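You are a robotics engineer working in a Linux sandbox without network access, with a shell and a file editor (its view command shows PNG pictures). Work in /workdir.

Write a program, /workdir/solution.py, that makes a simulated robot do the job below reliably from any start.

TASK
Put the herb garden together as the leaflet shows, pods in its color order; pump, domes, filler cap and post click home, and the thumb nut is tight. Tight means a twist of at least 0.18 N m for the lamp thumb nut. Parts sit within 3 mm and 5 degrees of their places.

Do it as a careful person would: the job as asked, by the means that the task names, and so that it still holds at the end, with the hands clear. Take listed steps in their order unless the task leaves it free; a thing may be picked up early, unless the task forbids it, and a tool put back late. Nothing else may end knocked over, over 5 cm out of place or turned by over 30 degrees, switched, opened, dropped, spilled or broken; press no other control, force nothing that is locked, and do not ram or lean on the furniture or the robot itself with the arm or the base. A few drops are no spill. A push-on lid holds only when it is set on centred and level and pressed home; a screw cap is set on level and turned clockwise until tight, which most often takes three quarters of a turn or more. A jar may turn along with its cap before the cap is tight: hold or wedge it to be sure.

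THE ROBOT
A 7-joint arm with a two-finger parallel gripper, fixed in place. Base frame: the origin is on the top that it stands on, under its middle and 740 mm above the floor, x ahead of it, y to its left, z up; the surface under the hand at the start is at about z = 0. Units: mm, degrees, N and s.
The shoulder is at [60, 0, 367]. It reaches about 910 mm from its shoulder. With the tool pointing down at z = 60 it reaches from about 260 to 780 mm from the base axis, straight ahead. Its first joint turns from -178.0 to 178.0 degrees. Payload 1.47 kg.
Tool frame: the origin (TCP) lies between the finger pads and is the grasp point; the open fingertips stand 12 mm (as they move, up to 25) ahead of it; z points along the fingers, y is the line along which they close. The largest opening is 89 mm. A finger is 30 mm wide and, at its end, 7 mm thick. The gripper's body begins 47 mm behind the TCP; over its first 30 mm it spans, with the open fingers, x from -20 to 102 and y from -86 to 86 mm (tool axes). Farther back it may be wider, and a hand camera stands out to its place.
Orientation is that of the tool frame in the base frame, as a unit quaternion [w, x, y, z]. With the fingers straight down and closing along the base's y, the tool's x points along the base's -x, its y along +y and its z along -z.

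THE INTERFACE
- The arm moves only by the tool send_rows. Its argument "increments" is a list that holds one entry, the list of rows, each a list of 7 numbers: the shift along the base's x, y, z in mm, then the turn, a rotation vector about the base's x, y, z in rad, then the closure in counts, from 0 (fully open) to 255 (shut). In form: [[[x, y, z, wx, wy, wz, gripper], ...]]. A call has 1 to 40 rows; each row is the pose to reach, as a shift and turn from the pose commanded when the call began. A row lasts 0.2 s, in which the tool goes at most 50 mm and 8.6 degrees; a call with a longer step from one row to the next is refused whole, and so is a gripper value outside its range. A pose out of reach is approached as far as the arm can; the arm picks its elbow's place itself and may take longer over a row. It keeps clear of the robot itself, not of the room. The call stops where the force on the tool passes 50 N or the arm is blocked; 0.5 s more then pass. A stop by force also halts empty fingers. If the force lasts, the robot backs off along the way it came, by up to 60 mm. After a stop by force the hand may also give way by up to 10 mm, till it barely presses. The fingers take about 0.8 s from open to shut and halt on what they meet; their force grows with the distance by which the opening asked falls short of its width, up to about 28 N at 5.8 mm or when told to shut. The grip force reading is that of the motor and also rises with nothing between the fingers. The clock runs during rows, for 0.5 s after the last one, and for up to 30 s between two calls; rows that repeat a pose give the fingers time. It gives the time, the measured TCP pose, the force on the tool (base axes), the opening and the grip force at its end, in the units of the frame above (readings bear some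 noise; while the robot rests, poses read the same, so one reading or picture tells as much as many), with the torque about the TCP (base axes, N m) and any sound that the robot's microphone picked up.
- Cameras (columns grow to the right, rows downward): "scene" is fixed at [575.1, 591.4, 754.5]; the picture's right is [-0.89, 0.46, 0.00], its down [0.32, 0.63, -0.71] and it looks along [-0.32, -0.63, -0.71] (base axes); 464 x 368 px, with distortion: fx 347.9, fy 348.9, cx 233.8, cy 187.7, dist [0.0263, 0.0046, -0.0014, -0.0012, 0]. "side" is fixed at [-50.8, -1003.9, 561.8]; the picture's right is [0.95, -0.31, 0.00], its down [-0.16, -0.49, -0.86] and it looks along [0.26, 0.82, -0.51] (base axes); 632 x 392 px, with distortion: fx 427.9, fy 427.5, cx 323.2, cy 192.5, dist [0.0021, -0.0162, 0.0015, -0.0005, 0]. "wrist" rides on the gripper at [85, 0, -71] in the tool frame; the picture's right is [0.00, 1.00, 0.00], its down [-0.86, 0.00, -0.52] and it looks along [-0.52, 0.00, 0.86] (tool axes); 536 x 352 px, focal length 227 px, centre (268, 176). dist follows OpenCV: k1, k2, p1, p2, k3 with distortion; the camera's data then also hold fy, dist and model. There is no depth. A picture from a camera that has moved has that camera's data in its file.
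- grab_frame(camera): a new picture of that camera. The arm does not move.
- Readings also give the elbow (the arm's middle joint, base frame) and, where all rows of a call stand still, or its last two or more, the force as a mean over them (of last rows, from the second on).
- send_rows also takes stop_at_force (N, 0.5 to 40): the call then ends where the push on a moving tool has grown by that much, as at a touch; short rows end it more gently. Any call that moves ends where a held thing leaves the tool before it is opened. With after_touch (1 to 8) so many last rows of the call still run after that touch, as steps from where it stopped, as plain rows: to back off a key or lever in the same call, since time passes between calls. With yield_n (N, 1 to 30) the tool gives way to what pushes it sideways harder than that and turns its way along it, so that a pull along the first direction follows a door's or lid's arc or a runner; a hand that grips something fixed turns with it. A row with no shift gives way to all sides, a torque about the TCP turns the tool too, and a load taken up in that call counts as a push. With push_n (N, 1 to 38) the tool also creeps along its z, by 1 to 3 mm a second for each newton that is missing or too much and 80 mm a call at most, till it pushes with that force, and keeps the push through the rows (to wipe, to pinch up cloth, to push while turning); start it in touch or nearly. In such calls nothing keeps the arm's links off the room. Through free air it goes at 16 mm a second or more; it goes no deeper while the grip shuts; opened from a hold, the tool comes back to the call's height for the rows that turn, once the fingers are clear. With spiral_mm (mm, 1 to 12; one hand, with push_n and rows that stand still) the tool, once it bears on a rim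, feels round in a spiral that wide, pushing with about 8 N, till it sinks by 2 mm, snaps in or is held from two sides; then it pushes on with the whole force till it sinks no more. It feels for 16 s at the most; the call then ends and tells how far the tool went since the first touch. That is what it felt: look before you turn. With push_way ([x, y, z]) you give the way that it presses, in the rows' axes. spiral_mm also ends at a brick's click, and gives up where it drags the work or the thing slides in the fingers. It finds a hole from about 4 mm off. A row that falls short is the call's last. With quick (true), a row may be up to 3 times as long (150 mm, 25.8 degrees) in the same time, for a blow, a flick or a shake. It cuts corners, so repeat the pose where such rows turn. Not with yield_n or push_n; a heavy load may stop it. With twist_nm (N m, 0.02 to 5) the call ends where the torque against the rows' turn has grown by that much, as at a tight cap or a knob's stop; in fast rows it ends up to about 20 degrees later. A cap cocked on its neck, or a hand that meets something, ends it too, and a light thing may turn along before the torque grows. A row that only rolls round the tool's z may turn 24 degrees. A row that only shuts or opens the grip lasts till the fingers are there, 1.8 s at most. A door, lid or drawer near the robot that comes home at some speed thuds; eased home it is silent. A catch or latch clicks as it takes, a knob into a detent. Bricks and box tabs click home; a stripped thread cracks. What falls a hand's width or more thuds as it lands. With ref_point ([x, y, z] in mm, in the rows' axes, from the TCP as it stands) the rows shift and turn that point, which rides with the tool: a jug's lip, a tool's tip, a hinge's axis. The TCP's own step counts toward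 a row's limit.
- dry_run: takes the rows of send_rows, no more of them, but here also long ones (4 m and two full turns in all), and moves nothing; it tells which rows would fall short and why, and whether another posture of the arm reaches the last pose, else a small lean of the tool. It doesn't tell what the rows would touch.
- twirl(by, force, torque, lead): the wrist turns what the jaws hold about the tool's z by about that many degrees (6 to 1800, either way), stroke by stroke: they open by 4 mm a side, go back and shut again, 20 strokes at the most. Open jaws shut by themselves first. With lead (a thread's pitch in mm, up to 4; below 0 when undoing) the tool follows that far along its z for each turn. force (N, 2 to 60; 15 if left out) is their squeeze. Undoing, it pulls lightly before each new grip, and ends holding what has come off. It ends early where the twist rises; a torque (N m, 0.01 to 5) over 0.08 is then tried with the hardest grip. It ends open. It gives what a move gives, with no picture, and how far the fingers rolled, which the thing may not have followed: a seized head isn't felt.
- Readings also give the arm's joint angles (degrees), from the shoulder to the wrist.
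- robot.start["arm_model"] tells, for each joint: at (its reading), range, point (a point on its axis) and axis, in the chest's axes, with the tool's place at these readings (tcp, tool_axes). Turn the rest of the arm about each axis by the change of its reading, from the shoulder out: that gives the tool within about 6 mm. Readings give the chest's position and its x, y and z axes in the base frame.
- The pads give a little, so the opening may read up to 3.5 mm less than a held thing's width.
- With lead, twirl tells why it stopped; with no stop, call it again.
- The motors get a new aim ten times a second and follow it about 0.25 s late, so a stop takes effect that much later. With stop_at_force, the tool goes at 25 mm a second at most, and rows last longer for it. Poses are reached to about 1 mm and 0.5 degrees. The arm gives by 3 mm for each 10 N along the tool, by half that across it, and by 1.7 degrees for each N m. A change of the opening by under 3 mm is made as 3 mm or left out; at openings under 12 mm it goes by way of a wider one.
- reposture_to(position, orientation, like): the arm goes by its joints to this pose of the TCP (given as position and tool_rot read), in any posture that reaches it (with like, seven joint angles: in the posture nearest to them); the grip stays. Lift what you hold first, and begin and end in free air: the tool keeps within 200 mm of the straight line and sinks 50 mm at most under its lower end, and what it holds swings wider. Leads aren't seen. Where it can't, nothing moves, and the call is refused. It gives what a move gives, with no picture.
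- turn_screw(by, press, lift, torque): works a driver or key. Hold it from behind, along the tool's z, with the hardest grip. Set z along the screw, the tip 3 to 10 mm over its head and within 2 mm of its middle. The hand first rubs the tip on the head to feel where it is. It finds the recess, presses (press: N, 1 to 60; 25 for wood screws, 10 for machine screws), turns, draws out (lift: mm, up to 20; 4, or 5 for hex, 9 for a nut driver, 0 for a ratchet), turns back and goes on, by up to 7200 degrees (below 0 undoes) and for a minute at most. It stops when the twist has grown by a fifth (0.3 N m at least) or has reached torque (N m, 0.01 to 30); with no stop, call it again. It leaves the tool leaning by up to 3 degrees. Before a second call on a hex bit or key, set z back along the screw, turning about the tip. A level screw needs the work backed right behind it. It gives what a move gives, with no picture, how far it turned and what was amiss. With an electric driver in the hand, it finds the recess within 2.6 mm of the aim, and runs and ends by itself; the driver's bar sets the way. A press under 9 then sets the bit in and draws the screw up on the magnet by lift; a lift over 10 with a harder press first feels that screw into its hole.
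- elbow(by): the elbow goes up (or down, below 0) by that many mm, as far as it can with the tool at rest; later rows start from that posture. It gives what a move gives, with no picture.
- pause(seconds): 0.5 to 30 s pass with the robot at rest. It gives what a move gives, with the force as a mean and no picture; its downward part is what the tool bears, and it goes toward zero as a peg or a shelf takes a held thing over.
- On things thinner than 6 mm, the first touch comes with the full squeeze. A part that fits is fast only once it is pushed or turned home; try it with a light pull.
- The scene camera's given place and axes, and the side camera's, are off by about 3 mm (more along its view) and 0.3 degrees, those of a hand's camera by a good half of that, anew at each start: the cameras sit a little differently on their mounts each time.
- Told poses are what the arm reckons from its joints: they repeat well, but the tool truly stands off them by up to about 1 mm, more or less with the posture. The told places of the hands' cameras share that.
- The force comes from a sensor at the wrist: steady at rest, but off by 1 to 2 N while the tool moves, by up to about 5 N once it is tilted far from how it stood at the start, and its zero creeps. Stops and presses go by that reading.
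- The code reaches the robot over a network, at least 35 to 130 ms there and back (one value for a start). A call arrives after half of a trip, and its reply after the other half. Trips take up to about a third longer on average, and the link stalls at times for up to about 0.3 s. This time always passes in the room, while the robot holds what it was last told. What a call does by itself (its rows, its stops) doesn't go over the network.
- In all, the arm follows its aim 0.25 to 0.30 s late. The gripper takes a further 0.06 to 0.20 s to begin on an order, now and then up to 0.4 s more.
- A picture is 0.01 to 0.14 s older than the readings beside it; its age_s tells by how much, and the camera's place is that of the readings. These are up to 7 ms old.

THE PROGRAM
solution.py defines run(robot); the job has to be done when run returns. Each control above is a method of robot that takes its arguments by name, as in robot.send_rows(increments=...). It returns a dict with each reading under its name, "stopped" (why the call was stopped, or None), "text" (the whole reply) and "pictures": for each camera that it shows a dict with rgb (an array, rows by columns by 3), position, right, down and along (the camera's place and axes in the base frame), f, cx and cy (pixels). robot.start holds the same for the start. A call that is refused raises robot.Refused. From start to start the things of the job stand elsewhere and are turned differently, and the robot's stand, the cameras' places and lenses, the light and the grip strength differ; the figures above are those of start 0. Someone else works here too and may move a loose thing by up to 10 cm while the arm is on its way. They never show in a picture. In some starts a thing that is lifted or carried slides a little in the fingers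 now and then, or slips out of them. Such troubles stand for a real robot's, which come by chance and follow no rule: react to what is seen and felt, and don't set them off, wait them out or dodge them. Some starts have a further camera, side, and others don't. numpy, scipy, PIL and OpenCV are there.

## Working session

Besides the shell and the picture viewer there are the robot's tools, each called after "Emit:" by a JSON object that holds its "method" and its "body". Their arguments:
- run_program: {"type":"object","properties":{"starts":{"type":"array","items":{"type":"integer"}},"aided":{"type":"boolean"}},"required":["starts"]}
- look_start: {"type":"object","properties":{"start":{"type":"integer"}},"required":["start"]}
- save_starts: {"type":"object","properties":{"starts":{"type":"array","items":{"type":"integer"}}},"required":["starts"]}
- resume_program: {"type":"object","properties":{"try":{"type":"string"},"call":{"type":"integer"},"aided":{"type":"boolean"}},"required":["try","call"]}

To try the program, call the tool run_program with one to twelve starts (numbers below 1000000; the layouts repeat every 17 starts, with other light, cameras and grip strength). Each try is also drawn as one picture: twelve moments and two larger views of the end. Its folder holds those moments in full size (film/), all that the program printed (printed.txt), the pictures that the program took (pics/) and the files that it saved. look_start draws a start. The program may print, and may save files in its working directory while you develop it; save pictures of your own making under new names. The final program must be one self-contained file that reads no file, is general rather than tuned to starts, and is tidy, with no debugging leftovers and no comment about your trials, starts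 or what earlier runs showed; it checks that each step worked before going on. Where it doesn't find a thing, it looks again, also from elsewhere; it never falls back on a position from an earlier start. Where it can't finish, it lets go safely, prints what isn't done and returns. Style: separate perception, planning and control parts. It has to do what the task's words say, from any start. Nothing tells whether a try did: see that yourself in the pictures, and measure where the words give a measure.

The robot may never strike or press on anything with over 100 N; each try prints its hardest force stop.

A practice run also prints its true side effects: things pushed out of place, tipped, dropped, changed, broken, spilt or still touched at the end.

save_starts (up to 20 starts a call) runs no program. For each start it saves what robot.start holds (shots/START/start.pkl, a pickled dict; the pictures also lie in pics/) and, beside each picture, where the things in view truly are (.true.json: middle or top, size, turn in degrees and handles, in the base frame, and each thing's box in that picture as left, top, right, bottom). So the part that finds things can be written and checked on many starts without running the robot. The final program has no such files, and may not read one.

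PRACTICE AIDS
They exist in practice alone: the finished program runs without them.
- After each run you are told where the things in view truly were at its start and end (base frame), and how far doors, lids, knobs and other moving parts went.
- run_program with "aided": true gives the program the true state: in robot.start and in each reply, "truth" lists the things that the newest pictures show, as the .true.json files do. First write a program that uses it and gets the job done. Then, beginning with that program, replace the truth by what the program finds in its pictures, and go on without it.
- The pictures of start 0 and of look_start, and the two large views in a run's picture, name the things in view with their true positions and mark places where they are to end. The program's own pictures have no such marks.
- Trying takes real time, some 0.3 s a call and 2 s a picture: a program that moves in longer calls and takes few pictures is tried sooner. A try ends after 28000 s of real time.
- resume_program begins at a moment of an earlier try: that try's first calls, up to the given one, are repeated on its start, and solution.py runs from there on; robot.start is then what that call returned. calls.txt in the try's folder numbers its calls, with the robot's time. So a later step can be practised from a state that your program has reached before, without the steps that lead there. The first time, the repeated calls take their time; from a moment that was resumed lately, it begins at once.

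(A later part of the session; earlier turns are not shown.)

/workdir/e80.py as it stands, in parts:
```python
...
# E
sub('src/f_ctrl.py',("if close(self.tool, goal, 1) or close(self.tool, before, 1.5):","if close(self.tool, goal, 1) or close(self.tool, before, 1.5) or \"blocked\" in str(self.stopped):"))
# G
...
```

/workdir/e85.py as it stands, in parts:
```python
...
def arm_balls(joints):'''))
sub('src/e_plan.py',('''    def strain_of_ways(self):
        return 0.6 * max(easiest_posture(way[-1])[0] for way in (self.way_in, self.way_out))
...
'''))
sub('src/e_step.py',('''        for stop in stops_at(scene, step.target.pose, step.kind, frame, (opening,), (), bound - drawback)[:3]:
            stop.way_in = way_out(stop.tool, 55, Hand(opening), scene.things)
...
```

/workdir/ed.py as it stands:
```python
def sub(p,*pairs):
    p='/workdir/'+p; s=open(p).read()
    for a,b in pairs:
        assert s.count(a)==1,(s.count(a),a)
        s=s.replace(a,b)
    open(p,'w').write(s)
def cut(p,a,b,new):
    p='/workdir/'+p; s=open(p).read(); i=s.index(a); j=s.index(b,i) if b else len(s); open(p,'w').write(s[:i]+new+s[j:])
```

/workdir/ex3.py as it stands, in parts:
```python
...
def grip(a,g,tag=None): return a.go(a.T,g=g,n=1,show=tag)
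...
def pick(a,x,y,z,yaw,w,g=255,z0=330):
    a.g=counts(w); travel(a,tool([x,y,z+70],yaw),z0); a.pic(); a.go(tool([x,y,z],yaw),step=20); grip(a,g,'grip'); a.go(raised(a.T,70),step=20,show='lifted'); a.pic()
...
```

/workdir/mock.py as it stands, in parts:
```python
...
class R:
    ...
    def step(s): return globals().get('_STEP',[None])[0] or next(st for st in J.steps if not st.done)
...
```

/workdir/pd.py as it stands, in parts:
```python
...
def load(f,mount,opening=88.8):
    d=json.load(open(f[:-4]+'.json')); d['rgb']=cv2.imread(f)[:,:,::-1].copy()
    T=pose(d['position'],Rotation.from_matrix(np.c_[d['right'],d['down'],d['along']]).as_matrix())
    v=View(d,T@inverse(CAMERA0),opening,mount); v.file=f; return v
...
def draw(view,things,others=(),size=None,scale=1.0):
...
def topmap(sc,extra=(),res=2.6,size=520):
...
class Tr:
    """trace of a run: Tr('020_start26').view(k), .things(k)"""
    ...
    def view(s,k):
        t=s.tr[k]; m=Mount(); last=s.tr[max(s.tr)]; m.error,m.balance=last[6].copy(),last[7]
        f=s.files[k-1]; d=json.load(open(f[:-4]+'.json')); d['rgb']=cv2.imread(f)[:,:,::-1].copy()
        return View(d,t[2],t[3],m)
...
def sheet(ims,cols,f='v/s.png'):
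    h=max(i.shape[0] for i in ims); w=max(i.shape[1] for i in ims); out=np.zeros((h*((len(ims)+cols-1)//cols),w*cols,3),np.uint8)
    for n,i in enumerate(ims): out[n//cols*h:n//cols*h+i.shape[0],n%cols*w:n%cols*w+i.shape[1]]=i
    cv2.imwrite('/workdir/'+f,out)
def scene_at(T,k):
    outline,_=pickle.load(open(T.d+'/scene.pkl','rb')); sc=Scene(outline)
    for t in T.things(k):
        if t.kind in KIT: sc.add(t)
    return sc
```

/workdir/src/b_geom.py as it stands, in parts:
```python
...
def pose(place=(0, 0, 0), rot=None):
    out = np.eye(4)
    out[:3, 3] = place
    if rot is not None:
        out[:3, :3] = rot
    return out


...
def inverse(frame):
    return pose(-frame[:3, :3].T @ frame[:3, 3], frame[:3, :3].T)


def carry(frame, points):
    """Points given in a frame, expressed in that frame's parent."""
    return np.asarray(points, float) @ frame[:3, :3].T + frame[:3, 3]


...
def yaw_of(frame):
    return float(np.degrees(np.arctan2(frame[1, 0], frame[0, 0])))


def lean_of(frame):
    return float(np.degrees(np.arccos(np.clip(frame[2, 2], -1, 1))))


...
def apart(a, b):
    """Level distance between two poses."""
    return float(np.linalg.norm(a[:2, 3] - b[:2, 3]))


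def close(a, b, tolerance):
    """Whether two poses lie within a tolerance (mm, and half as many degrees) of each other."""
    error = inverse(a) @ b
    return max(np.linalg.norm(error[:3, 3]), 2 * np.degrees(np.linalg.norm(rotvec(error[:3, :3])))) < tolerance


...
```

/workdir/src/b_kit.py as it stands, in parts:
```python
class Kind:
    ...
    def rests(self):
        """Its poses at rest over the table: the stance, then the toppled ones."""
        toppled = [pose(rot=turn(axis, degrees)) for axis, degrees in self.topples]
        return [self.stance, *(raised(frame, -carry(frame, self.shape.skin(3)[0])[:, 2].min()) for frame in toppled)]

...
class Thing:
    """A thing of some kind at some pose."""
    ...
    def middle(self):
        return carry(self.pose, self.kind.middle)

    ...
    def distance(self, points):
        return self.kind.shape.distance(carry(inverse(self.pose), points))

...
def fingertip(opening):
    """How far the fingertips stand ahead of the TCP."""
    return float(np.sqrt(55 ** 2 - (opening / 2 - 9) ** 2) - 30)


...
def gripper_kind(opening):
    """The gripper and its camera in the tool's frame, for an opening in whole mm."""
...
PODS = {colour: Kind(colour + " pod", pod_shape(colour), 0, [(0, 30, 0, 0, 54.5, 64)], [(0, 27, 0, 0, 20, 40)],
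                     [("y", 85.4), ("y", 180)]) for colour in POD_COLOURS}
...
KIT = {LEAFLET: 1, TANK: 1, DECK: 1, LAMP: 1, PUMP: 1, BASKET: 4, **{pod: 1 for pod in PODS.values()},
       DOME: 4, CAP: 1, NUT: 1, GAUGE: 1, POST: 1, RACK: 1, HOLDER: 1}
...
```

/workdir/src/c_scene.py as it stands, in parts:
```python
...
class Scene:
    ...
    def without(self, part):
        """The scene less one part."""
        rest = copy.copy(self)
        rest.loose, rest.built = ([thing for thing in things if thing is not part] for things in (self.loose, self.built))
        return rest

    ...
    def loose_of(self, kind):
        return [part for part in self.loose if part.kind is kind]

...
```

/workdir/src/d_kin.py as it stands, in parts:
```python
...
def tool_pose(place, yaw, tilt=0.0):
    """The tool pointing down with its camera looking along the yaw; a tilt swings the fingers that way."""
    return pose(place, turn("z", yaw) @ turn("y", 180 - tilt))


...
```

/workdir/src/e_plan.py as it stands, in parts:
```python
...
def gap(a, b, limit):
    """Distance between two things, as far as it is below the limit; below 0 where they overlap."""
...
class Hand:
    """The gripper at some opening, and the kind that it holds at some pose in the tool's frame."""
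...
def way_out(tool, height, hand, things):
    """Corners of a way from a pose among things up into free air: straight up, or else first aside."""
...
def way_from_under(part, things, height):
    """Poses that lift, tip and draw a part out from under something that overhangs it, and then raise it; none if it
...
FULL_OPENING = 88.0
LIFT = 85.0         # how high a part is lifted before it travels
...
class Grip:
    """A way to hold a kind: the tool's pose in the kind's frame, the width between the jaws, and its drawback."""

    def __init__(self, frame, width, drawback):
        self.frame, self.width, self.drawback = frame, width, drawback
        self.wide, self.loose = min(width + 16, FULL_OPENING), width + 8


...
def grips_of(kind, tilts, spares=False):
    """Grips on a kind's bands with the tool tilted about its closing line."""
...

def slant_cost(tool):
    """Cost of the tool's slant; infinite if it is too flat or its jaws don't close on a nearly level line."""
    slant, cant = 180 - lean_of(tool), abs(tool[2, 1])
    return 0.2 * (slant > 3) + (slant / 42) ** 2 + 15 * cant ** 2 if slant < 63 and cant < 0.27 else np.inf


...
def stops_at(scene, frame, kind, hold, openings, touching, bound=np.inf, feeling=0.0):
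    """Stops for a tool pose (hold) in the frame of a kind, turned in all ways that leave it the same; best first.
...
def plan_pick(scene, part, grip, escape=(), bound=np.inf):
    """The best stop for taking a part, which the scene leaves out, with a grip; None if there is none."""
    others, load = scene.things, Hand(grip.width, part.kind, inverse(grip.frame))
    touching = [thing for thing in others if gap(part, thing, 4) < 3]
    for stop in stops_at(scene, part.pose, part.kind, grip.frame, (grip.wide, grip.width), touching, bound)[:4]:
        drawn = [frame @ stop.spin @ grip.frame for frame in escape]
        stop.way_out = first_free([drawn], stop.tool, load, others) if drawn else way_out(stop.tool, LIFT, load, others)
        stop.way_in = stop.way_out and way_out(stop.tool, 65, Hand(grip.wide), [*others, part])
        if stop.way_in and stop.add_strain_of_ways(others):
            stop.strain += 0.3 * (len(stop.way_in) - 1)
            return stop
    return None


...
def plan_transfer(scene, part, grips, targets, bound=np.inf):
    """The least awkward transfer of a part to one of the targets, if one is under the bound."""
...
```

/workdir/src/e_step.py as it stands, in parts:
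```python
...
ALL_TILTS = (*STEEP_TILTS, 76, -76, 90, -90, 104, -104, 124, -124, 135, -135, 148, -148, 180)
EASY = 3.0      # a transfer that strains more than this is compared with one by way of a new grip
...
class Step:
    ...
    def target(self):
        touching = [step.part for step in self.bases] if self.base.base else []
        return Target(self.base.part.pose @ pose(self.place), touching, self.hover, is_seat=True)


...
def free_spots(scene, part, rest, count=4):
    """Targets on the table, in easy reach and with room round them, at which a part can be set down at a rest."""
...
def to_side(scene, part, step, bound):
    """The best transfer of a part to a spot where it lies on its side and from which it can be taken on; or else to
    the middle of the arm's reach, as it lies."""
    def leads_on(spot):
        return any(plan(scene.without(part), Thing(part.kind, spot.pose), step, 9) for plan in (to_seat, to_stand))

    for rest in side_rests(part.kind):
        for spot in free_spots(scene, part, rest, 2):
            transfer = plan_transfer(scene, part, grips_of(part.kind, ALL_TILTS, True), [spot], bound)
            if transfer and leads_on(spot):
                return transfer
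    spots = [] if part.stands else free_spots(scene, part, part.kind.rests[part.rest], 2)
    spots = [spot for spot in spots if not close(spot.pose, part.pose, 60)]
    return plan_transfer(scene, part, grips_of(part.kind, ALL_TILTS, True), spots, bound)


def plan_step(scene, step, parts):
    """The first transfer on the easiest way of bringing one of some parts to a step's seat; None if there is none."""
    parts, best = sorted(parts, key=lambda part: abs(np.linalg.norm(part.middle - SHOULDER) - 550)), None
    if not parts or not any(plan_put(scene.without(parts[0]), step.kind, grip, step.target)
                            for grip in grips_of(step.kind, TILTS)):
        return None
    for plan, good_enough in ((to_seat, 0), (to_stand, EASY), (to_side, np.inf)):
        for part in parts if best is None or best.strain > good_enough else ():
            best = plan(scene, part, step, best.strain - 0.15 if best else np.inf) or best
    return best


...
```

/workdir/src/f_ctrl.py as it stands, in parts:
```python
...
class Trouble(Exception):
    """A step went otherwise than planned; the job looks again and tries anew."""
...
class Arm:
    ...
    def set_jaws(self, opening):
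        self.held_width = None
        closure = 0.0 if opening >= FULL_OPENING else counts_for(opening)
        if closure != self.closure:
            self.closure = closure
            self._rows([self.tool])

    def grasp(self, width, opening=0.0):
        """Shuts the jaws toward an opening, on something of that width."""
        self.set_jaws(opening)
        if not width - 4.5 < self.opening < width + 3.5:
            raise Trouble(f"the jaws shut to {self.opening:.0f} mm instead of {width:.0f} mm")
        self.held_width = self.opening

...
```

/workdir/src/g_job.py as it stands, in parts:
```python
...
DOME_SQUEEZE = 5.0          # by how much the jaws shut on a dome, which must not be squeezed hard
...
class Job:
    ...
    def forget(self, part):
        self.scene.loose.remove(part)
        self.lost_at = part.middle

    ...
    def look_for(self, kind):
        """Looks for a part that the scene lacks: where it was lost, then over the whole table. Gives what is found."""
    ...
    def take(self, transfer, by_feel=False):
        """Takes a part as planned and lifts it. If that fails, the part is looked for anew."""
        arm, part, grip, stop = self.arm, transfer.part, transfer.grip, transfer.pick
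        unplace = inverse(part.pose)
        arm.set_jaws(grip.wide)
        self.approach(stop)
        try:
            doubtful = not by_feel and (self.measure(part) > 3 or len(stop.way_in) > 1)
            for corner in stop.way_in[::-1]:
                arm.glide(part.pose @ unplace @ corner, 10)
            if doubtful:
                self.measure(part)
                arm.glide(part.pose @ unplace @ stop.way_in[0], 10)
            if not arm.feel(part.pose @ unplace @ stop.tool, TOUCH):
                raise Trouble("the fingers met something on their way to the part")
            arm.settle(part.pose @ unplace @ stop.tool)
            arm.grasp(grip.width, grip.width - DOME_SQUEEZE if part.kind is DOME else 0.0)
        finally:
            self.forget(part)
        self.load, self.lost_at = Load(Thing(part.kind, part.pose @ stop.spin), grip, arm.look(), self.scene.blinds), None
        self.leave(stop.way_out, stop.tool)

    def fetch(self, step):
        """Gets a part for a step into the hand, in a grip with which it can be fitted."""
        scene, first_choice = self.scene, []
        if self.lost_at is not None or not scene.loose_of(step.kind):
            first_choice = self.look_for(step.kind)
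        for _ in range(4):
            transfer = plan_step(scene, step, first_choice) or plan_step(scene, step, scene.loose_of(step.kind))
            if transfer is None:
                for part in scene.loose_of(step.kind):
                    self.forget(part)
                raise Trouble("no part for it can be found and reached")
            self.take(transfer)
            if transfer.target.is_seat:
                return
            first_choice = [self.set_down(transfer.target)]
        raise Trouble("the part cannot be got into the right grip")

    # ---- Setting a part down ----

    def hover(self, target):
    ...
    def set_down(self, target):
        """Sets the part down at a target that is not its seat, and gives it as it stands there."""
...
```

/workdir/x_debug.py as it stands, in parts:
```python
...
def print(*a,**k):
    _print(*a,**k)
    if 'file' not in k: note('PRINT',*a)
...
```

Emit:
{"method": "run_program", "body": {"starts": [113,86,88,90,82,83,130,105], "aided": true}}

```text
start 113: the program ran to its end; ended at 1326 s after 751 calls; force stops 0; side effects: none; picture: runs/040_start113/film.png
truly, at the start (base frame, mm): herb garden tank middle [327.0, 64.0, 44.0], turned -46.0 degrees; planting deck middle [176.0, 256.0, 18.0], turned 46.0 degrees; grow basket middle [406.0, -166.0, 29.0], turned 99.0 degrees; basil seed pod middle [558.0, -258.0, 32.0], turned -74.0 degrees; grow basket middle [750.0, -330.0, 29.0], turned -139.0 degrees; chive seed pod middle [619.0, -357.0, 32.0], turned 105.0 degrees; grow basket middle [748.0, 53.0, 29.0], turned 110.0 degrees; dill seed pod middle [452.0, -233.0, 32.0], turned 65.0 degrees; grow basket middle [695.0, -265.0, 29.0], turned -72.0 degrees; thyme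 seed pod middle [592.0, 52.0, 32.0], turned -41.0 degrees; water gauge middle [670.0, -65.0, 57.0], turned -43.0 degrees; grow lamp middle [463.0, 159.0, 12.0], turned -43.0 degrees; water pump middle [512.0, -209.0, 20.0], turned -40.0 degrees; grow dome middle [144.0, 380.0, 19.0], turned -47.0 degrees; grow dome middle [-66.0, 249.0, 19.0], turned -158.0 degrees; grow dome middle [303.0, 454.0, 19.0], turned 139.0 degrees
truly, at the end (base frame, mm): herb garden tank middle [327.0, 63.0, 44.0], turned -46.0 degrees; planting deck middle [315.0, 51.0, 97.0], turned -46.0 degrees; grow basket middle [258.0, 144.0, 79.0], turned 157.0 degrees; basil seed pod middle [257.0, 145.0, 86.0], turned 44.0 degrees; grow basket middle [406.0, -13.0, 79.0], turned 149.0 degrees; chive seed pod middle [307.0, 91.0, 86.0], turned 173.0 degrees; grow basket middle [358.0, 40.0, 79.0], turned -121.0 degrees; dill seed pod middle [357.0, 39.0, 86.0], turned -147.0 degrees; grow basket middle [306.0, 92.0, 79.0], turned -14.0 degrees; thyme seed pod middle [407.0, -13.0, 86.0], turned -71.0 degrees; water gauge middle [216.0, 104.0, 81.0], turned 71.0 degrees; grow lamp middle [350.0, 85.0, 232.0], turned -47.0 degrees; water pump middle [312.0, 48.0, 31.0], turned 133.0 degrees; grow dome middle [258.0, 144.0, 114.0], turned -79.0 degrees; grow dome middle [406.0, -13.0, 114.0], turned 117.0 degrees; grow dome middle [306.0, 92.0, 114.0], turned 157.0 degrees
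dome 2: the part has left the fingers
The herb garden is put together.

start 86: the program ran to its end; ended at 1177 s after 682 calls; force stops 0; side effects: none; picture: runs/040_start86/film.png
truly, at the start (base frame, mm): herb garden tank middle [413.0, -7.0, 44.0], turned -44.0 degrees; planting deck middle [256.0, 214.0, 18.0], turned 50.0 degrees; grow basket middle [494.0, -366.0, 29.0], turned -99.0 degrees; basil seed pod middle [853.0, -187.0, 32.0], turned 165.0 degrees; grow basket middle [282.0, -138.0, 29.0], turned -11.0 degrees; chive seed pod middle [422.0, -195.0, 32.0], turned 116.0 degrees; grow basket middle [605.0, -245.0, 29.0], turned -54.0 degrees; dill seed pod middle [805.0, -253.0, 32.0], turned -149.0 degrees; grow basket middle [750.0, -435.0, 29.0], turned 48.0 degrees; thyme seed pod middle [779.0, 4.0, 32.0], turned -132.0 degrees; water gauge middle [721.0, -157.0, 57.0], turned -50.0 degrees; grow lamp middle [535.0, 97.0, 12.0], turned -45.0 degrees; water pump middle [641.0, -388.0, 20.0], turned 134.0 degrees; grow dome middle [103.0, 401.0, 19.0], turned 59.0 degrees; grow dome middle [93.0, 258.0, 19.0], turned 173.0 degrees; grow dome middle [153.0, 320.0, 19.0], turned -41.0 degrees
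truly, at the end (base frame, mm): herb garden tank middle [413.0, -7.0, 44.0], turned -44.0 degrees; planting deck middle [401.0, -18.0, 97.0], turned -44.0 degrees; grow basket middle [341.0, 73.0, 79.0], turned -49.0 degrees; basil seed pod middle [341.0, 73.0, 86.0], turned -118.0 degrees; grow basket middle [443.0, -28.0, 79.0], turned -12.0 degrees; chive seed pod middle [392.0, 22.0, 86.0], turned 11.0 degrees; grow basket middle [391.0, 23.0, 79.0], turned -144.0 degrees; dill seed pod middle [444.0, -27.0, 86.0], turned 120.0 degrees; grow basket middle [495.0, -78.0, 79.0], turned -27.0 degrees; thyme seed pod middle [495.0, -78.0, 86.0], turned 169.0 degrees; water gauge middle [300.0, 33.0, 81.0], turned 69.0 degrees; grow lamp middle [435.0, 16.0, 232.0], turned -45.0 degrees; water pump middle [398.0, -22.0, 31.0], turned 136.0 degrees; grow dome middle [341.0, 73.0, 114.0], turned 135.0 degrees; grow dome middle [495.0, -78.0, 114.0], turned 68.0 degrees; grow dome middle [443.0, -28.0, 114.0], turned -178.0 degrees
basket 1: the jaws shut to 0 mm instead of 40 mm
The herb garden is put together.

start 88: the program ran to its end; ended at 1286 s after 707 calls; force stops 0; side effects: none; picture: runs/040_start88/film.png
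truly, at the start (base frame, mm): herb garden tank middle [332.0, 56.0, 44.0], turned -37.0 degrees; planting deck middle [188.0, 275.0, 18.0], turned 45.0 degrees; grow basket middle [581.0, -232.0, 29.0], turned 34.0 degrees; basil seed pod middle [698.0, -325.0, 32.0], turned -178.0 degrees; grow basket middle [696.0, 4.0, 29.0], turned 169.0 degrees; chive seed pod middle [402.0, -298.0, 32.0], turned 78.0 degrees; grow basket middle [261.0, -330.0, 29.0], turned 53.0 degrees; dill seed pod middle [467.0, -267.0, 32.0], turned 151.0 degrees; grow basket middle [753.0, -158.0, 29.0], turned 14.0 degrees; thyme seed pod middle [801.0, -13.0, 32.0], turned 168.0 degrees; water gauge middle [644.0, -64.0, 57.0], turned -42.0 degrees; grow lamp middle [464.0, 167.0, 12.0], turned -45.0 degrees; water pump middle [552.0, -450.0, 20.0], turned -135.0 degrees; grow dome middle [115.0, 505.0, 19.0], turned 85.0 degrees; grow dome middle [65.0, 378.0, 19.0], turned 180.0 degrees; grow dome middle [342.0, 517.0, 19.0], turned 130.0 degrees
truly, at the end (base frame, mm): herb garden tank middle [331.0, 56.0, 44.0], turned -37.0 degrees; planting deck middle [322.0, 42.0, 97.0], turned -37.0 degrees; grow basket middle [307.0, 81.0, 79.0], turned -47.0 degrees; basil seed pod middle [249.0, 126.0, 86.0], turned 32.0 degrees; grow basket middle [365.0, 39.0, 79.0], turned 128.0 degrees; chive seed pod middle [306.0, 81.0, 86.0], turned 177.0 degrees; grow basket middle [249.0, 125.0, 79.0], turned 158.0 degrees; dill seed pod middle [365.0, 38.0, 86.0], turned 159.0 degrees; grow basket middle [421.0, -4.0, 79.0], turned 174.0 degrees; thyme seed pod middle [422.0, -5.0, 86.0], turned 56.0 degrees; water gauge middle [214.0, 80.0, 81.0], turned 53.0 degrees; grow lamp middle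 [350.0, 81.0, 232.0], turned -37.0 degrees; water pump middle [319.0, 39.0, 31.0], turned -37.0 degrees; grow dome middle [307.0, 81.0, 114.0], turned 107.0 degrees; grow dome middle [365.0, 39.0, 114.0], turned -12.0 degrees; grow dome middle [249.0, 125.0, 114.0], turned 127.0 degrees
basket 3: the jaws shut to 0 mm instead of 40 mm
The herb garden is put together.

start 90: the program ran to its end; ended at 1310 s after 733 calls; force stops 0; side effects: none; picture: runs/040_start90/film.png
truly, at the start (base frame, mm): herb garden tank middle [390.0, -10.0, 44.0], turned -53.0 degrees; planting deck middle [247.0, 198.0, 18.0], turned 45.0 degrees; grow basket middle [577.0, -480.0, 29.0], turned -89.0 degrees; basil seed pod middle [688.0, -387.0, 32.0], turned -153.0 degrees; grow basket middle [544.0, -322.0, 29.0], turned 144.0 degrees; chive seed pod middle [848.0, -75.0, 32.0], turned 7.0 degrees; grow basket middle [481.0, -377.0, 29.0], turned 79.0 degrees; dill seed pod middle [579.0, -238.0, 32.0], turned 128.0 degrees; grow basket middle [825.0, -186.0, 29.0], turned 96.0 degrees; thyme seed pod middle [387.0, -247.0, 32.0], turned 11.0 degrees; water gauge middle [727.0, -146.0, 57.0], turned -59.0 degrees; grow lamp middle [536.0, 89.0, 12.0], turned -45.0 degrees; water pump middle [284.0, -172.0, 20.0], turned 100.0 degrees; grow dome middle [80.0, 248.0, 19.0], turned -67.0 degrees; grow dome middle [86.0, 367.0, 19.0], turned 81.0 degrees; grow dome middle [169.0, 306.0, 19.0], turned -56.0 degrees
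truly, at the end (base frame, mm): herb garden tank middle [390.0, -9.0, 44.0], turned -53.0 degrees; planting deck middle [378.0, -19.0, 97.0], turned -53.0 degrees; grow basket middle [417.0, -35.0, 79.0], turned -36.0 degrees; basil seed pod middle [328.0, 81.0, 86.0], turned 5.0 degrees; grow basket middle [375.0, 22.0, 79.0], turned 120.0 degrees; chive seed pod middle [373.0, 22.0, 86.0], turned -32.0 degrees; grow basket middle [329.0, 80.0, 79.0], turned -6.0 degrees; dill seed pod middle [417.0, -34.0, 86.0], turned -120.0 degrees; grow basket middle [461.0, -92.0, 79.0], turned 179.0 degrees; thyme seed pod middle [461.0, -92.0, 86.0], turned -131.0 degrees; water gauge middle [285.0, 46.0, 81.0], turned 67.0 degrees; grow lamp middle [415.0, 10.0, 232.0], turned -54.0 degrees; water pump middle [374.0, -22.0, 31.0], turned -53.0 degrees; grow dome middle [461.0, -92.0, 114.0], turned 175.0 degrees; grow dome middle [329.0, 80.0, 114.0], turned 147.0 degrees; grow dome middle [417.0, -35.0, 114.0], turned 176.0 degrees
dome 2: the part has left the fingers
The herb garden is put together.

start 82: the program ran to its end; ended at 1186 s after 672 calls; force stops 0; side effects: none; picture: runs/040_start82/film.png
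truly, at the start (base frame, mm): herb garden tank middle [270.0, -245.0, 44.0], turned -91.0 degrees; planting deck middle [297.0, 16.0, 18.0], turned -3.0 degrees; grow basket middle [-9.0, -439.0, 29.0], turned 30.0 degrees; basil seed pod middle [451.0, -674.0, 32.0], turned 33.0 degrees; grow basket middle [78.0, -673.0, 29.0], turned 58.0 degrees; chive seed pod middle [74.0, -545.0, 32.0], turned -90.0 degrees; grow basket middle [575.0, -603.0, 29.0], turned -24.0 degrees; dill seed pod middle [498.0, -562.0, 32.0], turned -50.0 degrees; grow basket middle [231.0, -727.0, 29.0], turned 40.0 degrees; thyme seed pod middle [394.0, -690.0, 32.0], turned 54.0 degrees; water gauge middle [398.0, -568.0, 57.0], turned -88.0 degrees; grow lamp middle [427.0, -308.0, 12.0], turned -92.0 degrees; water pump middle [124.0, -383.0, 20.0], turned -108.0 degrees; grow dome middle [188.0, 149.0, 19.0], turned -92.0 degrees; grow dome middle [270.0, 187.0, 19.0], turned 9.0 degrees; grow dome middle [366.0, 147.0, 19.0], turned 99.0 degrees
truly, at the end (base frame, mm): herb garden tank middle [270.0, -245.0, 44.0], turned -91.0 degrees; planting deck middle [254.0, -244.0, 97.0], turned -92.0 degrees; grow basket middle [280.0, -137.0, 79.0], turned -122.0 degrees; basil seed pod middle [281.0, -137.0, 86.0], turned -119.0 degrees; grow basket middle [277.0, -208.0, 79.0], turned 86.0 degrees; chive seed pod middle [277.0, -209.0, 86.0], turned 133.0 degrees; grow basket middle [273.0, -353.0, 79.0], turned 95.0 degrees; dill seed pod middle [274.0, -280.0, 86.0], turned 174.0 degrees; grow basket middle [274.0, -280.0, 79.0], turned 173.0 degrees; thyme seed pod middle [272.0, -355.0, 86.0], turned 158.0 degrees; water gauge middle [223.0, -136.0, 81.0], turned 54.0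 degrees; grow lamp middle [301.0, -246.0, 232.0], turned -92.0 degrees; water pump middle [249.0, -244.0, 31.0], turned 89.0 degrees; grow dome middle [273.0, -353.0, 114.0], turned 163.0 degrees; grow dome middle [274.0, -280.0, 114.0], turned -98.0 degrees; grow dome middle [277.0, -208.0, 114.0], turned 8.0 degrees
The herb garden is put together.

start 83: the program ran to its end; ended at 1176 s after 472 calls; force stops 0; side effects: none; picture: runs/040_start83/film.png
truly, at the start (base frame, mm): herb garden tank middle [275.0, -200.0, 44.0], turned -89.0 degrees; planting deck middle [291.0, 66.0, 18.0], turned -3.0 degrees; grow basket middle [-16.0, -477.0, 29.0], turned -136.0 degrees; basil seed pod middle [369.0, -744.0, 32.0], turned 90.0 degrees; grow basket middle [535.0, -590.0, 29.0], turned -140.0 degrees; chive seed pod middle [277.0, -723.0, 32.0], turned 170.0 degrees; grow basket middle [-30.0, -285.0, 29.0], turned -12.0 degrees; dill seed pod middle [449.0, -603.0, 32.0], turned -163.0 degrees; grow basket middle [109.0, -550.0, 29.0], turned -139.0 degrees; thyme seed pod middle [237.0, -458.0, 32.0], turned -127.0 degrees; water gauge middle [408.0, -518.0, 57.0], turned -82.0 degrees; grow lamp middle [444.0, -196.0, 12.0], turned -88.0 degrees; water pump middle [183.0, -526.0, 20.0], turned 82.0 degrees; grow dome middle [337.0, 289.0, 19.0], turned -38.0 degrees; grow dome middle [357.0, 203.0, 19.0], turned -155.0 degrees; grow dome middle [425.0, 317.0, 19.0], turned 81.0 degrees
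truly, at the end (base frame, mm): herb garden tank middle [274.0, -200.0, 44.0], turned -89.0 degrees; planting deck middle [259.0, -201.0, 97.0], turned -89.0 degrees; grow basket middle [281.0, -94.0, 79.0], turned -74.0 degrees; basil seed pod middle [281.0, -93.0, 86.0], turned -45.0 degrees; grow basket middle [283.0, -309.0, 79.0], turned -32.0 degrees; chive seed pod middle [282.0, -165.0, 86.0], turned 96.0 degrees; grow basket middle [282.0, -237.0, 79.0], turned 3.0 degrees; dill seed pod middle [281.0, -236.0, 86.0], turned 4.0 degrees; grow basket middle [280.0, -165.0, 79.0], turned 162.0 degrees; thyme seed pod middle [288.0, -387.0, 13.0], turned -64.0 degrees; water gauge middle [408.0, -518.0, 57.0], turned -82.0 degrees; grow lamp middle [444.0, -196.0, 12.0], turned -88.0 degrees; water pump middle [253.0, -200.0, 31.0], turned 91.0 degrees; grow dome middle [337.0, 289.0, 19.0], turned -38.0 degrees; grow dome middle [357.0, 203.0, 19.0], turned -155.0 degrees; grow dome middle [425.0, 317.0, 19.0], turned 81.0 degrees
red pod: the part has left the fingers
red pod: no part for it can be found and reached
red pod: no part for it can be found and reached
red pod: no part for it can be found and reached
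red pod: no part for it can be found and reached
red pod: no part for it can be found and reached
red pod: no part for it can be found and reached
red pod: no part for it can be found and reached
red pod: no part for it can be found and reached
red pod: no part for it can be found and reached
red pod: no part for it can be found and reached
red pod: no part for it can be found and reached
Not done: red pod, dome 1, dome 2, dome 3, dome 4, gauge, filler cap, post, lamp, thumb nut.

start 130: the program ran to its end; ended at 1318 s after 735 calls; force stops 0; side effects: none; picture: runs/040_start130/film.png
truly, at the start (base frame, mm): herb garden tank middle [327.0, 64.0, 44.0], turned -46.0 degrees; planting deck middle [176.0, 256.0, 18.0], turned 46.0 degrees; grow basket middle [406.0, -166.0, 29.0], turned 99.0 degrees; basil seed pod middle [558.0, -258.0, 32.0], turned -74.0 degrees; grow basket middle [750.0, -330.0, 29.0], turned -139.0 degrees; chive seed pod middle [619.0, -357.0, 32.0], turned 105.0 degrees; grow basket middle [748.0, 53.0, 29.0], turned 110.0 degrees; dill seed pod middle [452.0, -233.0, 32.0], turned 65.0 degrees; grow basket middle [695.0, -265.0, 29.0], turned -72.0 degrees; thyme seed pod middle [592.0, 52.0, 32.0], turned -41.0 degrees; water gauge middle [670.0, -65.0, 57.0], turned -43.0 degrees; grow lamp middle [463.0, 159.0, 12.0], turned -43.0 degrees; water pump middle [512.0, -209.0, 20.0], turned -40.0 degrees; grow dome middle [144.0, 380.0, 19.0], turned -47.0 degrees; grow dome middle [-66.0, 249.0, 19.0], turned -158.0 degrees; grow dome middle [303.0, 454.0, 19.0], turned 139.0 degrees
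truly, at the end (base frame, mm): herb garden tank middle [326.0, 64.0, 44.0], turned -46.0 degrees; planting deck middle [314.0, 52.0, 97.0], turned -46.0 degrees; grow basket middle [256.0, 145.0, 79.0], turned -50.0 degrees; basil seed pod middle [257.0, 146.0, 86.0], turned 165.0 degrees; grow basket middle [405.0, -9.0, 79.0], turned 169.0 degrees; chive seed pod middle [307.0, 94.0, 86.0], turned -47.0 degrees; grow basket middle [356.0, 41.0, 79.0], turned -151.0 degrees; dill seed pod middle [356.0, 43.0, 86.0], turned -60.0 degrees; grow basket middle [306.0, 94.0, 79.0], turned 167.0 degrees; thyme seed pod middle [405.0, -8.0, 86.0], turned -34.0 degrees; water gauge middle [214.0, 107.0, 81.0], turned 72.0 degrees; grow lamp middle [349.0, 86.0, 232.0], turned -47.0 degrees; water pump middle [311.0, 49.0, 31.0], turned -46.0 degrees; grow dome middle [256.0, 145.0, 114.0], turned -78.0 degrees; grow dome middle [405.0, -9.0, 114.0], turned 118.0 degrees; grow dome middle [306.0, 94.0, 114.0], turned -11.0 degrees
The herb garden is put together.

start 105: the program ran to its end; ended at 1245 s after 724 calls; force stops 0; side effects: none; picture: runs/040_start105/film.png
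truly, at the start (base frame, mm): herb garden tank middle [332.0, 56.0, 44.0], turned -37.0 degrees; planting deck middle [188.0, 275.0, 18.0], turned 45.0 degrees; grow basket middle [581.0, -232.0, 29.0], turned 34.0 degrees; basil seed pod middle [698.0, -325.0, 32.0], turned -178.0 degrees; grow basket middle [696.0, 4.0, 29.0], turned 169.0 degrees; chive seed pod middle [402.0, -298.0, 32.0], turned 78.0 degrees; grow basket middle [261.0, -330.0, 29.0], turned 53.0 degrees; dill seed pod middle [467.0, -267.0, 32.0], turned 151.0 degrees; grow basket middle [753.0, -158.0, 29.0], turned 14.0 degrees; thyme seed pod middle [801.0, -13.0, 32.0], turned 168.0 degrees; water gauge middle [644.0, -64.0, 57.0], turned -42.0 degrees; grow lamp middle [464.0, 167.0, 12.0], turned -45.0 degrees; water pump middle [552.0, -450.0, 20.0], turned -135.0 degrees; grow dome middle [-20.0, 339.0, 19.0], turned 173.0 degrees; grow dome middle [115.0, 505.0, 19.0], turned 85.0 degrees; grow dome middle [65.0, 378.0, 19.0], turned 180.0 degrees
truly, at the end (base frame, mm): herb garden tank middle [335.0, 56.0, 44.0], turned -38.0 degrees; planting deck middle [325.0, 44.0, 97.0], turned -37.0 degrees; grow basket middle [311.0, 83.0, 79.0], turned 87.0 degrees; basil seed pod middle [254.0, 129.0, 86.0], turned 28.0 degrees; grow basket middle [368.0, 39.0, 79.0], turned -155.0 degrees; chive seed pod middle [312.0, 83.0, 86.0], turned 161.0 degrees; grow basket middle [253.0, 127.0, 79.0], turned 155.0 degrees; dill seed pod middle [368.0, 38.0, 86.0], turned -83.0 degrees; grow basket middle [424.0, -4.0, 79.0], turned 174.0 degrees; thyme seed pod middle [425.0, -3.0, 86.0], turned 58.0 degrees; water gauge middle [219.0, 82.0, 81.0], turned 41.0 degrees; grow lamp middle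 [354.0, 81.0, 232.0], turned -38.0 degrees; water pump middle [322.0, 40.0, 31.0], turned -38.0 degrees; grow dome middle [311.0, 83.0, 114.0], turned 107.0 degrees; grow dome middle [368.0, 39.0, 114.0], turned -103.0 degrees; grow dome middle [253.0, 127.0, 114.0], turned 127.0 degrees
The herb garden is put together.
```

```bash
cd /workdir; grep -n -B4 -A32 "left the fingers" runs/040_start83/log.txt | cut -c1-190; grep -h -A7 "plan deck" runs/040_start113/log.txt | cut -c1-150 | head -24
```

```text
101-[ 472  664]   sight pic 63 red pod m0.76 s0.89 n88 d [0.3 0.1] 0.0
102-[ 476  667]   feel True off [-0.  -0.2  0.1] z79.3 F[-0. -0.  0.] w46.0 
103-[ 480  670]   grasp z80.2 F[-0.  0.  0.] w30.0 
104-[ 485  676]    reply thud the held thing left the tool; the commanded pose is now the measured one w 0.0 
105:[ 485  676] PRINT red pod: the part has left the fingers
106-[ 485  676]  look_for red pod [ 264.4 -391.9  162.5]
107-[ 497  687]   swing off [ 8. -0. -7.  0. -0. -0.  0.]
108-[ 497  688]   garden pic 67 True s0.62 n1356 tank [-0.2 -1.1] -0.1 base [-0.2 -1.1]
109-[ 497  701]    cand pic 67 3 views red pod m0.59 s0.61 [ 286. -386.   13.] lean 85
110-[ 497  701]    cand pic 67 3 views red pod m0.58 s0.61 [ 286. -386.   14.] lean 85
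111-[ 497  701]    cand pic 67 3 views red pod m0.58 s0.61 [ 286. -386.   14.] lean 85
112-[ 520  720]   swing off [ 7.  0. -7.  0. -1. -0.  1.]
113-[ 522  727]    cand pic 70 6 views red pod m0.64 s0.55 [ 287. -386.   14.] lean 85
114-[ 522  727]    cand pic 70 6 views red pod m0.63 s0.54 [ 287. -386.   14.] lean 85
115-[ 522  727]  looked; lack []
116-[ 522  853] plan red pod None
117-[ 522  947] plan red pod None
118-[ 522  947] PRINT red pod: no part for it can be found and reached
119-[ 522  947]  look_for red pod [ 286.8 -386.5   13.5]
120-[ 563  974]   garden pic 73 True s0.61 n1568 tank [-0.  0.] 0.0 base [-0.  0.]
121-[ 563  984]    cand pic 73 3 views red pod m0.58 s0.65 [ 286. -386.   14.] lean 85
122-[ 563  984]    cand pic 73 3 views red pod m0.59 s0.65 [ 286. -386.   14.] lean 85
123-[ 563  984]    cand pic 73 3 views red pod m0.42 s0.10 [ 359. -478.   37.] lean 180
124-[ 585 1002]   swing off [ 9.  0. -8.  0. -2. -0.  2.]
125-[ 587 1011]    cand pic 76 6 views red pod m0.64 s0.56 [ 287. -386.   14.] lean 85
126-[ 587 1011]    cand pic 76 6 views red pod m0.61 s0.57 [ 287. -386.   13.] lean 85
127-[ 587 1011]  looked; lack []
128-[ 587 1141] plan red pod None
129-[ 587 1256] plan red pod None
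130-[ 587 1256] PRINT red pod: no part for it can be found and reached
131-[ 587 1256]  look_for red pod [ 286.6 -386.3   13.5]
132-[ 628 1283]   garden pic 79 True s0.61 n1557 tank [-0.   0.1] -0.0 base [-0.   0.1]
133-[ 628 1291]    cand pic 79 3 views red pod m0.57 s0.66 [ 286. -386.   14.] lean 85
134-[ 628 1291]    cand pic 79 3 views red pod m0.57 s0.66 [ 286. -386.   14.] lean 85
135-[ 628 1291]    cand pic 79 3 views red pod m0.57 s0.67 [ 286. -386.   13.] lean 85
136-[ 651 1310]   swing off [ 9.  0. -8.  0. -2. -0.  1.]
137-[ 653 1316]    cand pic 82 6 views red pod m0.65 s0.56 [ 287. -386.   14.] lean 85
[ 143  334] plan deck ('2.6 tilt 12 at', [177.0, 254.0], 'stage lean 0', 'lean 0')
[ 166  347]   sight pic 23 deck m0.50 s0.65 n178 d [-1.9  1.2] 0.4
[ 174  353]   feel True off [ 0.1 -0.5 -0.8] z35.8 F[ 0.  0. -0.] w76.0 
[ 178  356]   grasp z36.9 F[ 0. -0.  0.] w60.0 
[ 192  375]   slide [-0.4  0.2 -0.1] [ 0.2  0.1 -0.1] s0.67 n340
[ 198  383]   feel True off [0.7 0.4 0.1] z57.2 F[-0.  0. -2.] w60.0 
[ 203  388]   feel False off [-0.   0.5  7.8] z36.9 F[ 0.  0. -1.] w60.0 : the force on the
[ 206  392] plan deck ('1.4 tilt 12 at', [45.0, 540.0], '', 'lean 0')
[ 213  398]   sight pic 27 deck m0.50 s0.71 n130 d [ 1.5 -0.8] -0.7
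[ 218  401]   feel True off [0.3 0.3 0.4] z43.4 F[0. 0. 0.] w28.5 
[ 221  403]   grasp z42.6 F[0. 0. 0.] w12.2 
[ 230  414]   slide [ 0.7 -1.3 -5.7] [ 0.  -0.1  0. ] s0.09 n208
[ 230  415]   garden pic 30 True s0.77 n44 tank [-0.4 -0.6] 0.2 base [-0.4 -0.6]
[ 235  420]   feel True off [-0.  -0.   0.7] z141.5 F[ 0.  0. -2.] w12.2 
[ 240  427]   feel False off [0.1 0.4 3.6] z128.4 F[-0.  1. -1.] w12.2 : the force on the
```

```bash
cd /workdir && cat o1.log o2.log | grep -c . ; cat o1.log o2.log | grep -E "FAIL|NOROUTE|Error" | cut -c1-260; pgrep -f p5.py
```

```text
40
238 0 tank [264. -44.] -89 pump:FAIL[[140.0, -163.0]] lamp(stage) 301
```

```bash
cd /workdir && cp -r src backup/src_040 && grep -n -A48 "^class Load" src/c_scene.py; grep -n -A22 "def forget" src/g_job.py
```

```text
280:class Load:
281-    """A part in the fingers: the pose at which it was gripped, and its edges as the camera saw them then."""
282-
283-    def __init__(self, part, grip, view, others):
284-        self.kind, self.grip, self.origin = part.kind, grip, part.pose
285-        self.attempts = self.refusals = 0       # how often it was offered to its seat, and could not be set down
286-        self.in_hand = self.gripped = inverse(view.tool) @ part.pose
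287-        self.gripped[1, 3] -= (self.gripped @ grip.frame)[1, 3]
288-        seen = self.thing(view.tool)
289-        align([seen], [view], others, self._pads(view), (1.5, 0.5, 1.5, 0.5, 1.5, 0.5))
290-        self.likeness = likeness_of(seen, view, others)
291-
292-    @staticmethod
293-    def _pads(view):
294-        """A frame between the pads whose y is the closing line and whose z points up."""
295-        closing = view.tool[:3, 1]
296-        across = unit(np.cross(closing, UP))
297-        return pose(carry(view.tool, (0, 0, 12)), np.c_[across, closing, np.cross(across, closing)])
298-
299-    def thing(self, tool):
300-        return Thing(self.kind, tool @ self.in_hand)
301-
302-    def follow(self, views):
303-        """Takes in how the part has slid since it was gripped. The more it would have had to move, and the less
304-        that goes with its weight, the better the views have to show it."""
305-        pads, views = inverse(views[0].tool) @ self._pads(views[0]), [view.from_tool() for view in views]
306-        foot, offsets = self.gripped[:3, 3], carry(inverse(pads) @ self.gripped, self.kind.skin)
307-        swing = np.degrees(1.5 / np.hypot(offsets[:, 0], offsets[:, 2]).max())
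308-        guesses = [(0, 0, (0.8, 0.4, 0.8, 0.3, swing, 0.3))]
309-        guesses += [(sink, 0, (0.8, 0.5, 5, 2 * swing + 2, swing, 0.3)) for sink in (4, 12, 19)]
310-        guesses += [(sink, pivot, (3, 0.5, 6, 1.5, 7, 0.3)) for sink in (0, 10) for pivot in (0, -13, 13)]
311-        best, slide = 0.25, np.eye(4)
312-        for sink, pivot, doubt in guesses:
313-            seen = Thing(self.likeness, pads @ nudge((0, 0, -sink, 0, pivot, 0)) @ inverse(pads))
314-            support = align([seen], views, [], pads, doubt).support
315-            x, y, z = (carry(seen.pose, foot) - foot) @ pads[:3, :3]
316-            score = support - 0.025 * np.hypot(x, y) - max(0.02 * z, -0.005 * z)
317-            if score > best:
318-                best, slide = score, seen.pose
319-        ray = unit(pads[:3, 3] - views[0].eye)      # a small slide along this line hardly shows, and is left out
320-        doubtful = np.clip((slide @ pads - pads)[:3, 3] @ ray, -1.2, 1.2) * ray
321-        self.in_hand = shifted(slide, -doubtful) @ self.gripped
161:    def forget(self, part):
162-        self.scene.loose.remove(part)
163-        self.lost_at = part.middle
164-
165-    def pick_out(self, kind, views, centre=(0, 0, 0), radius=1000.0):
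166-        """Adds a part to the scene if the views seem to show it, and views from close by bear that out."""
167-        scene = self.scene
168-        if kind in IN_HOLDER and scene.all_of(HOLDER):
169-            look_in_holder(scene, views)
170-        for guess in Seeker(scene, kind, views).sightings(centre, radius, 5)[:3] if scene.lacking([kind]) else ():
171-            if guess.score > 0.55 and scene.lacking([kind]):
172-                scene.loose.append(guess.thing)
173-                close_by = self.views_at(guess.thing.middle, 150 + kind.radius, 3, ASLANT, [guess.thing])
174-                scene.loose.remove(guess.thing)
175-                sightings = Seeker(scene, kind, close_by + views).sightings(guess.thing.middle, kind.radius + 20, 2)
176-                if sightings and sightings[0].score > 0.8:
177-                    scene.add(right_way_round(scene, sightings[0].thing, close_by))
178-
179-    def look_for(self, kind):
180-        """Looks for a part that the scene lacks: where it was lost, then over the whole table. Gives what is found."""
181-        scene, centre, views, known = self.scene, self.lost_at, [], list(self.scene.loose)
182-        self.lost_at = None
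183-        if centre is not None:
```

```bash
cd /workdir && python3 - <<'EOF'
from ed import sub
sub('src/e_plan.py',
('''    """A way to hold a kind: the tool's pose in the kind's frame, the width between the jaws, and its drawback."""

    def __init__(self, frame, width, drawback):
        self.frame, self.width, self.drawback = frame, width, drawback
''','''    """A way to hold a kind: the tool's pose in the kind's frame, the width between the jaws, and its drawback.
    Jaws that turn the part as they shut may end at a lesser width."""

    def __init__(self, frame, width, drawback, least=None):
        self.frame, self.width, self.drawback, self.least = frame, width, drawback, least or width
'''),
('''def slant_cost(tool):''','''def pinches(part):
    """Grips on the middle of a small part from any side, askew too, for when it lies too near to something else."""
    grips, least = [], min(band[1] for band in [*part.kind.bands, *part.kind.spares])
    skin = carry(part.pose, part.kind.skin)
    for yaw, tilt, side, depth in itertools.product(range(0, 360, 15), (0, 15, -15, 30, -30, 45, -45), (0, -8, 8), (8, 3)):
        tool = tool_pose(part.middle, yaw, tilt) @ pose((side, 0, depth - fingertip(least)))
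        points = carry(inverse(tool), skin)
        width = round(2 * np.abs(points[np.abs(points[:, 0]) < 17, 1]).max(initial=0))
        frame = inverse(part.pose) @ tool
        if least < width < FULL_OPENING - 8 and gap(Thing(gripper_kind(width + 4), tool), part, 2) > 0.5:
            grips.append(Grip(frame, width, 1 + width / 40 + abs(side) / 20 + (8 - depth) / 10, least))
    return grips


def slant_cost(tool):'''),
('(grip.wide, grip.width), touching, bound)[:4]','(grip.wide, grip.least), touching, bound)[:4]'))
sub('src/e_step.py',
('''    """The best transfer of a part to a spot where it lies on its side and from which it can be taken on; or else to
    the middle of the arm's reach, as it lies."""''','''    """The best transfer of a part to a spot where it lies on its side and from which it can be taken on."""'''),
('''                return transfer
    spots = [] if part.stands else free_spots(scene, part, part.kind.rests[part.rest], 2)
    spots = [spot for spot in spots if not close(spot.pose, part.pose, 60)]
    return plan_transfer(scene, part, grips_of(part.kind, ALL_TILTS, True), spots, bound)
''','''                return transfer
    return None


def to_open(scene, part, step, bound):
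    """The best transfer of a part, as it lies, into the open in the middle of the arm's reach."""
    spots = [spot for spot in free_spots(scene, part, part.kind.rests[part.rest], 2) if apart(spot.pose, part.pose) > 60]
    return (plan_transfer(scene, part, grips_of(part.kind, ALL_TILTS, True), spots, bound)
            or plan_transfer(scene, part, pinches(part) if part.kind.topples else [], spots, bound))
'''),
('((to_seat, 0), (to_stand, EASY), (to_side, np.inf)):','((to_seat, 0), (to_stand, EASY), (to_side, np.inf), (to_open, np.inf)):'))
sub('src/f_ctrl.py',
('''    def grasp(self, width, opening=0.0):
        """Shuts the jaws toward an opening, on something of that width."""
        self.set_jaws(opening)
        if not width - 4.5 < self.opening < width + 3.5:
            raise Trouble(f"the jaws shut to {self.opening:.0f} mm instead of {width:.0f} mm")
''','''    def grasp(self, grip, opening):
        """Shuts the jaws toward an opening, and makes sure that they have met what the grip is meant for."""
        self.set_jaws(opening)
        if not grip.least - 4.5 < self.opening < grip.width + 3.5:
            raise Trouble(f"the jaws shut to {self.opening:.0f} mm instead of {grip.width:.0f} mm")
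'''))
sub('src/g_job.py',
('arm.grasp(grip.width, grip.width - DOME_SQUEEZE','arm.grasp(grip, grip.width - DOME_SQUEEZE'),
('''            first_choice = [self.set_down(transfer.target)]
''','''            first_choice = [self.set_down(transfer.target)]
            if transfer.grip.least < transfer.grip.width:
                self.forget(first_choice[0])
                first_choice = self.look_for(step.kind)
'''))
EOF
cat > t93.py <<'EOF'
exec(open('/workdir/pd.py').read())
T=Tr('040_start83'); sc=scene_at(T,70)
SK=pickle.load(open(T.d+'/seek.pkl','rb')); P=[s for s in SK if s[2]=='red pod'][1][5][0][2]
for t in list(sc.loose):
    if t.middle[2]>25 and sc.built[0].distance(t.middle[None])[0]<70 and np.abs(carry(inverse(sc.built[0].pose),t.middle)[:2]/(150,62)).max()<1: sc.loose.remove(t); sc.built.append(t)
for t in sc.loose_of(PODS['red']): sc.loose.remove(t)
pod=Thing(PODS['red'],P); sc.loose.append(pod)
print([t.kind.name for t in sc.built], pod.middle, P[:3,2], [(t.kind.name,round(float(gap(pod,t,90)))) for t in sc.things if t is not pod and gap(pod,t,90)<90])
t0=time.time(); g=pinches(pod); print(len(g),time.time()-t0)
tr=to_open(sc,pod,None,np.inf); print(time.time()-t0, tr and (tr.strain,tr.grip.width,tr.grip.least,tr.pick.tool.round(2),tr.target.pose[:3,3]))
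EOF
OMP_NUM_THREADS=1 timeout 560 python3 t93.py
```

```text
['tank', 'pump', 'deck', 'basket', 'basket', 'basket', 'basket', 'green pod', 'purple pod', 'yellow pod'] [ 286.8 -386.5   13.5] [0.8 0.6 0.1] [('table', 0), ('holder', 66), ('rack', -1), ('filler cap', 76), ('tank', -2), ('deck', 51), ('basket', 46)]
1008 0.4876101016998291
21.059513092041016 None
```

```bash
cd /workdir && cat >> t93.py <<'EOF'
s2=sc.without(pod); touching=[t for t in s2.things if gap(pod,t,4)<3]
print('escape',len(way_from_under(pod,s2.things,LIFT)),'spots',len(free_spots(sc,pod,pod.kind.rests[pod.rest],2)))
n=0
for gr in g:
    st=stops_at(s2,pod.pose,pod.kind,gr.frame,(gr.wide,gr.least),touching)
    for s in st[:2]:
        load=Hand(gr.width,pod.kind,inverse(gr.frame)); n+=1
        if n<15: print(round(s.strain,1),gr.width,round(180-lean_of(s.tool)),round(yaw_of(s.tool)),bool(way_out(s.tool,LIFT,load,s2.things)),bool(way_out(s.tool,65,Hand(gr.wide),[*s2.things,pod])))
print(n)
sheet([draw(T.view(k),[t for t in sc.things if t.kind in KIT and np.linalg.norm(t.middle-pod.middle)<200],sc.things,scale=1.0) for k in (68,69,70)]+[topmap(sc,res=1.0,size=1200)[330:682,800:1200]],2)
EOF
OMP_NUM_THREADS=1 timeout 560 python3 t93.py | tail -18
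```

```text
['tank', 'pump', 'deck', 'basket', 'basket', 'basket', 'basket', 'green pod', 'purple pod', 'yellow pod'] [ 286.8 -386.5   13.5] [0.8 0.6 0.1] [('table', 0), ('holder', 66), ('rack', -1), ('filler cap', 76), ('tank', -2), ('deck', 51), ('basket', 46)]
1008 0.5208539962768555
20.653974056243896 None
escape 0 spots 16
0
```

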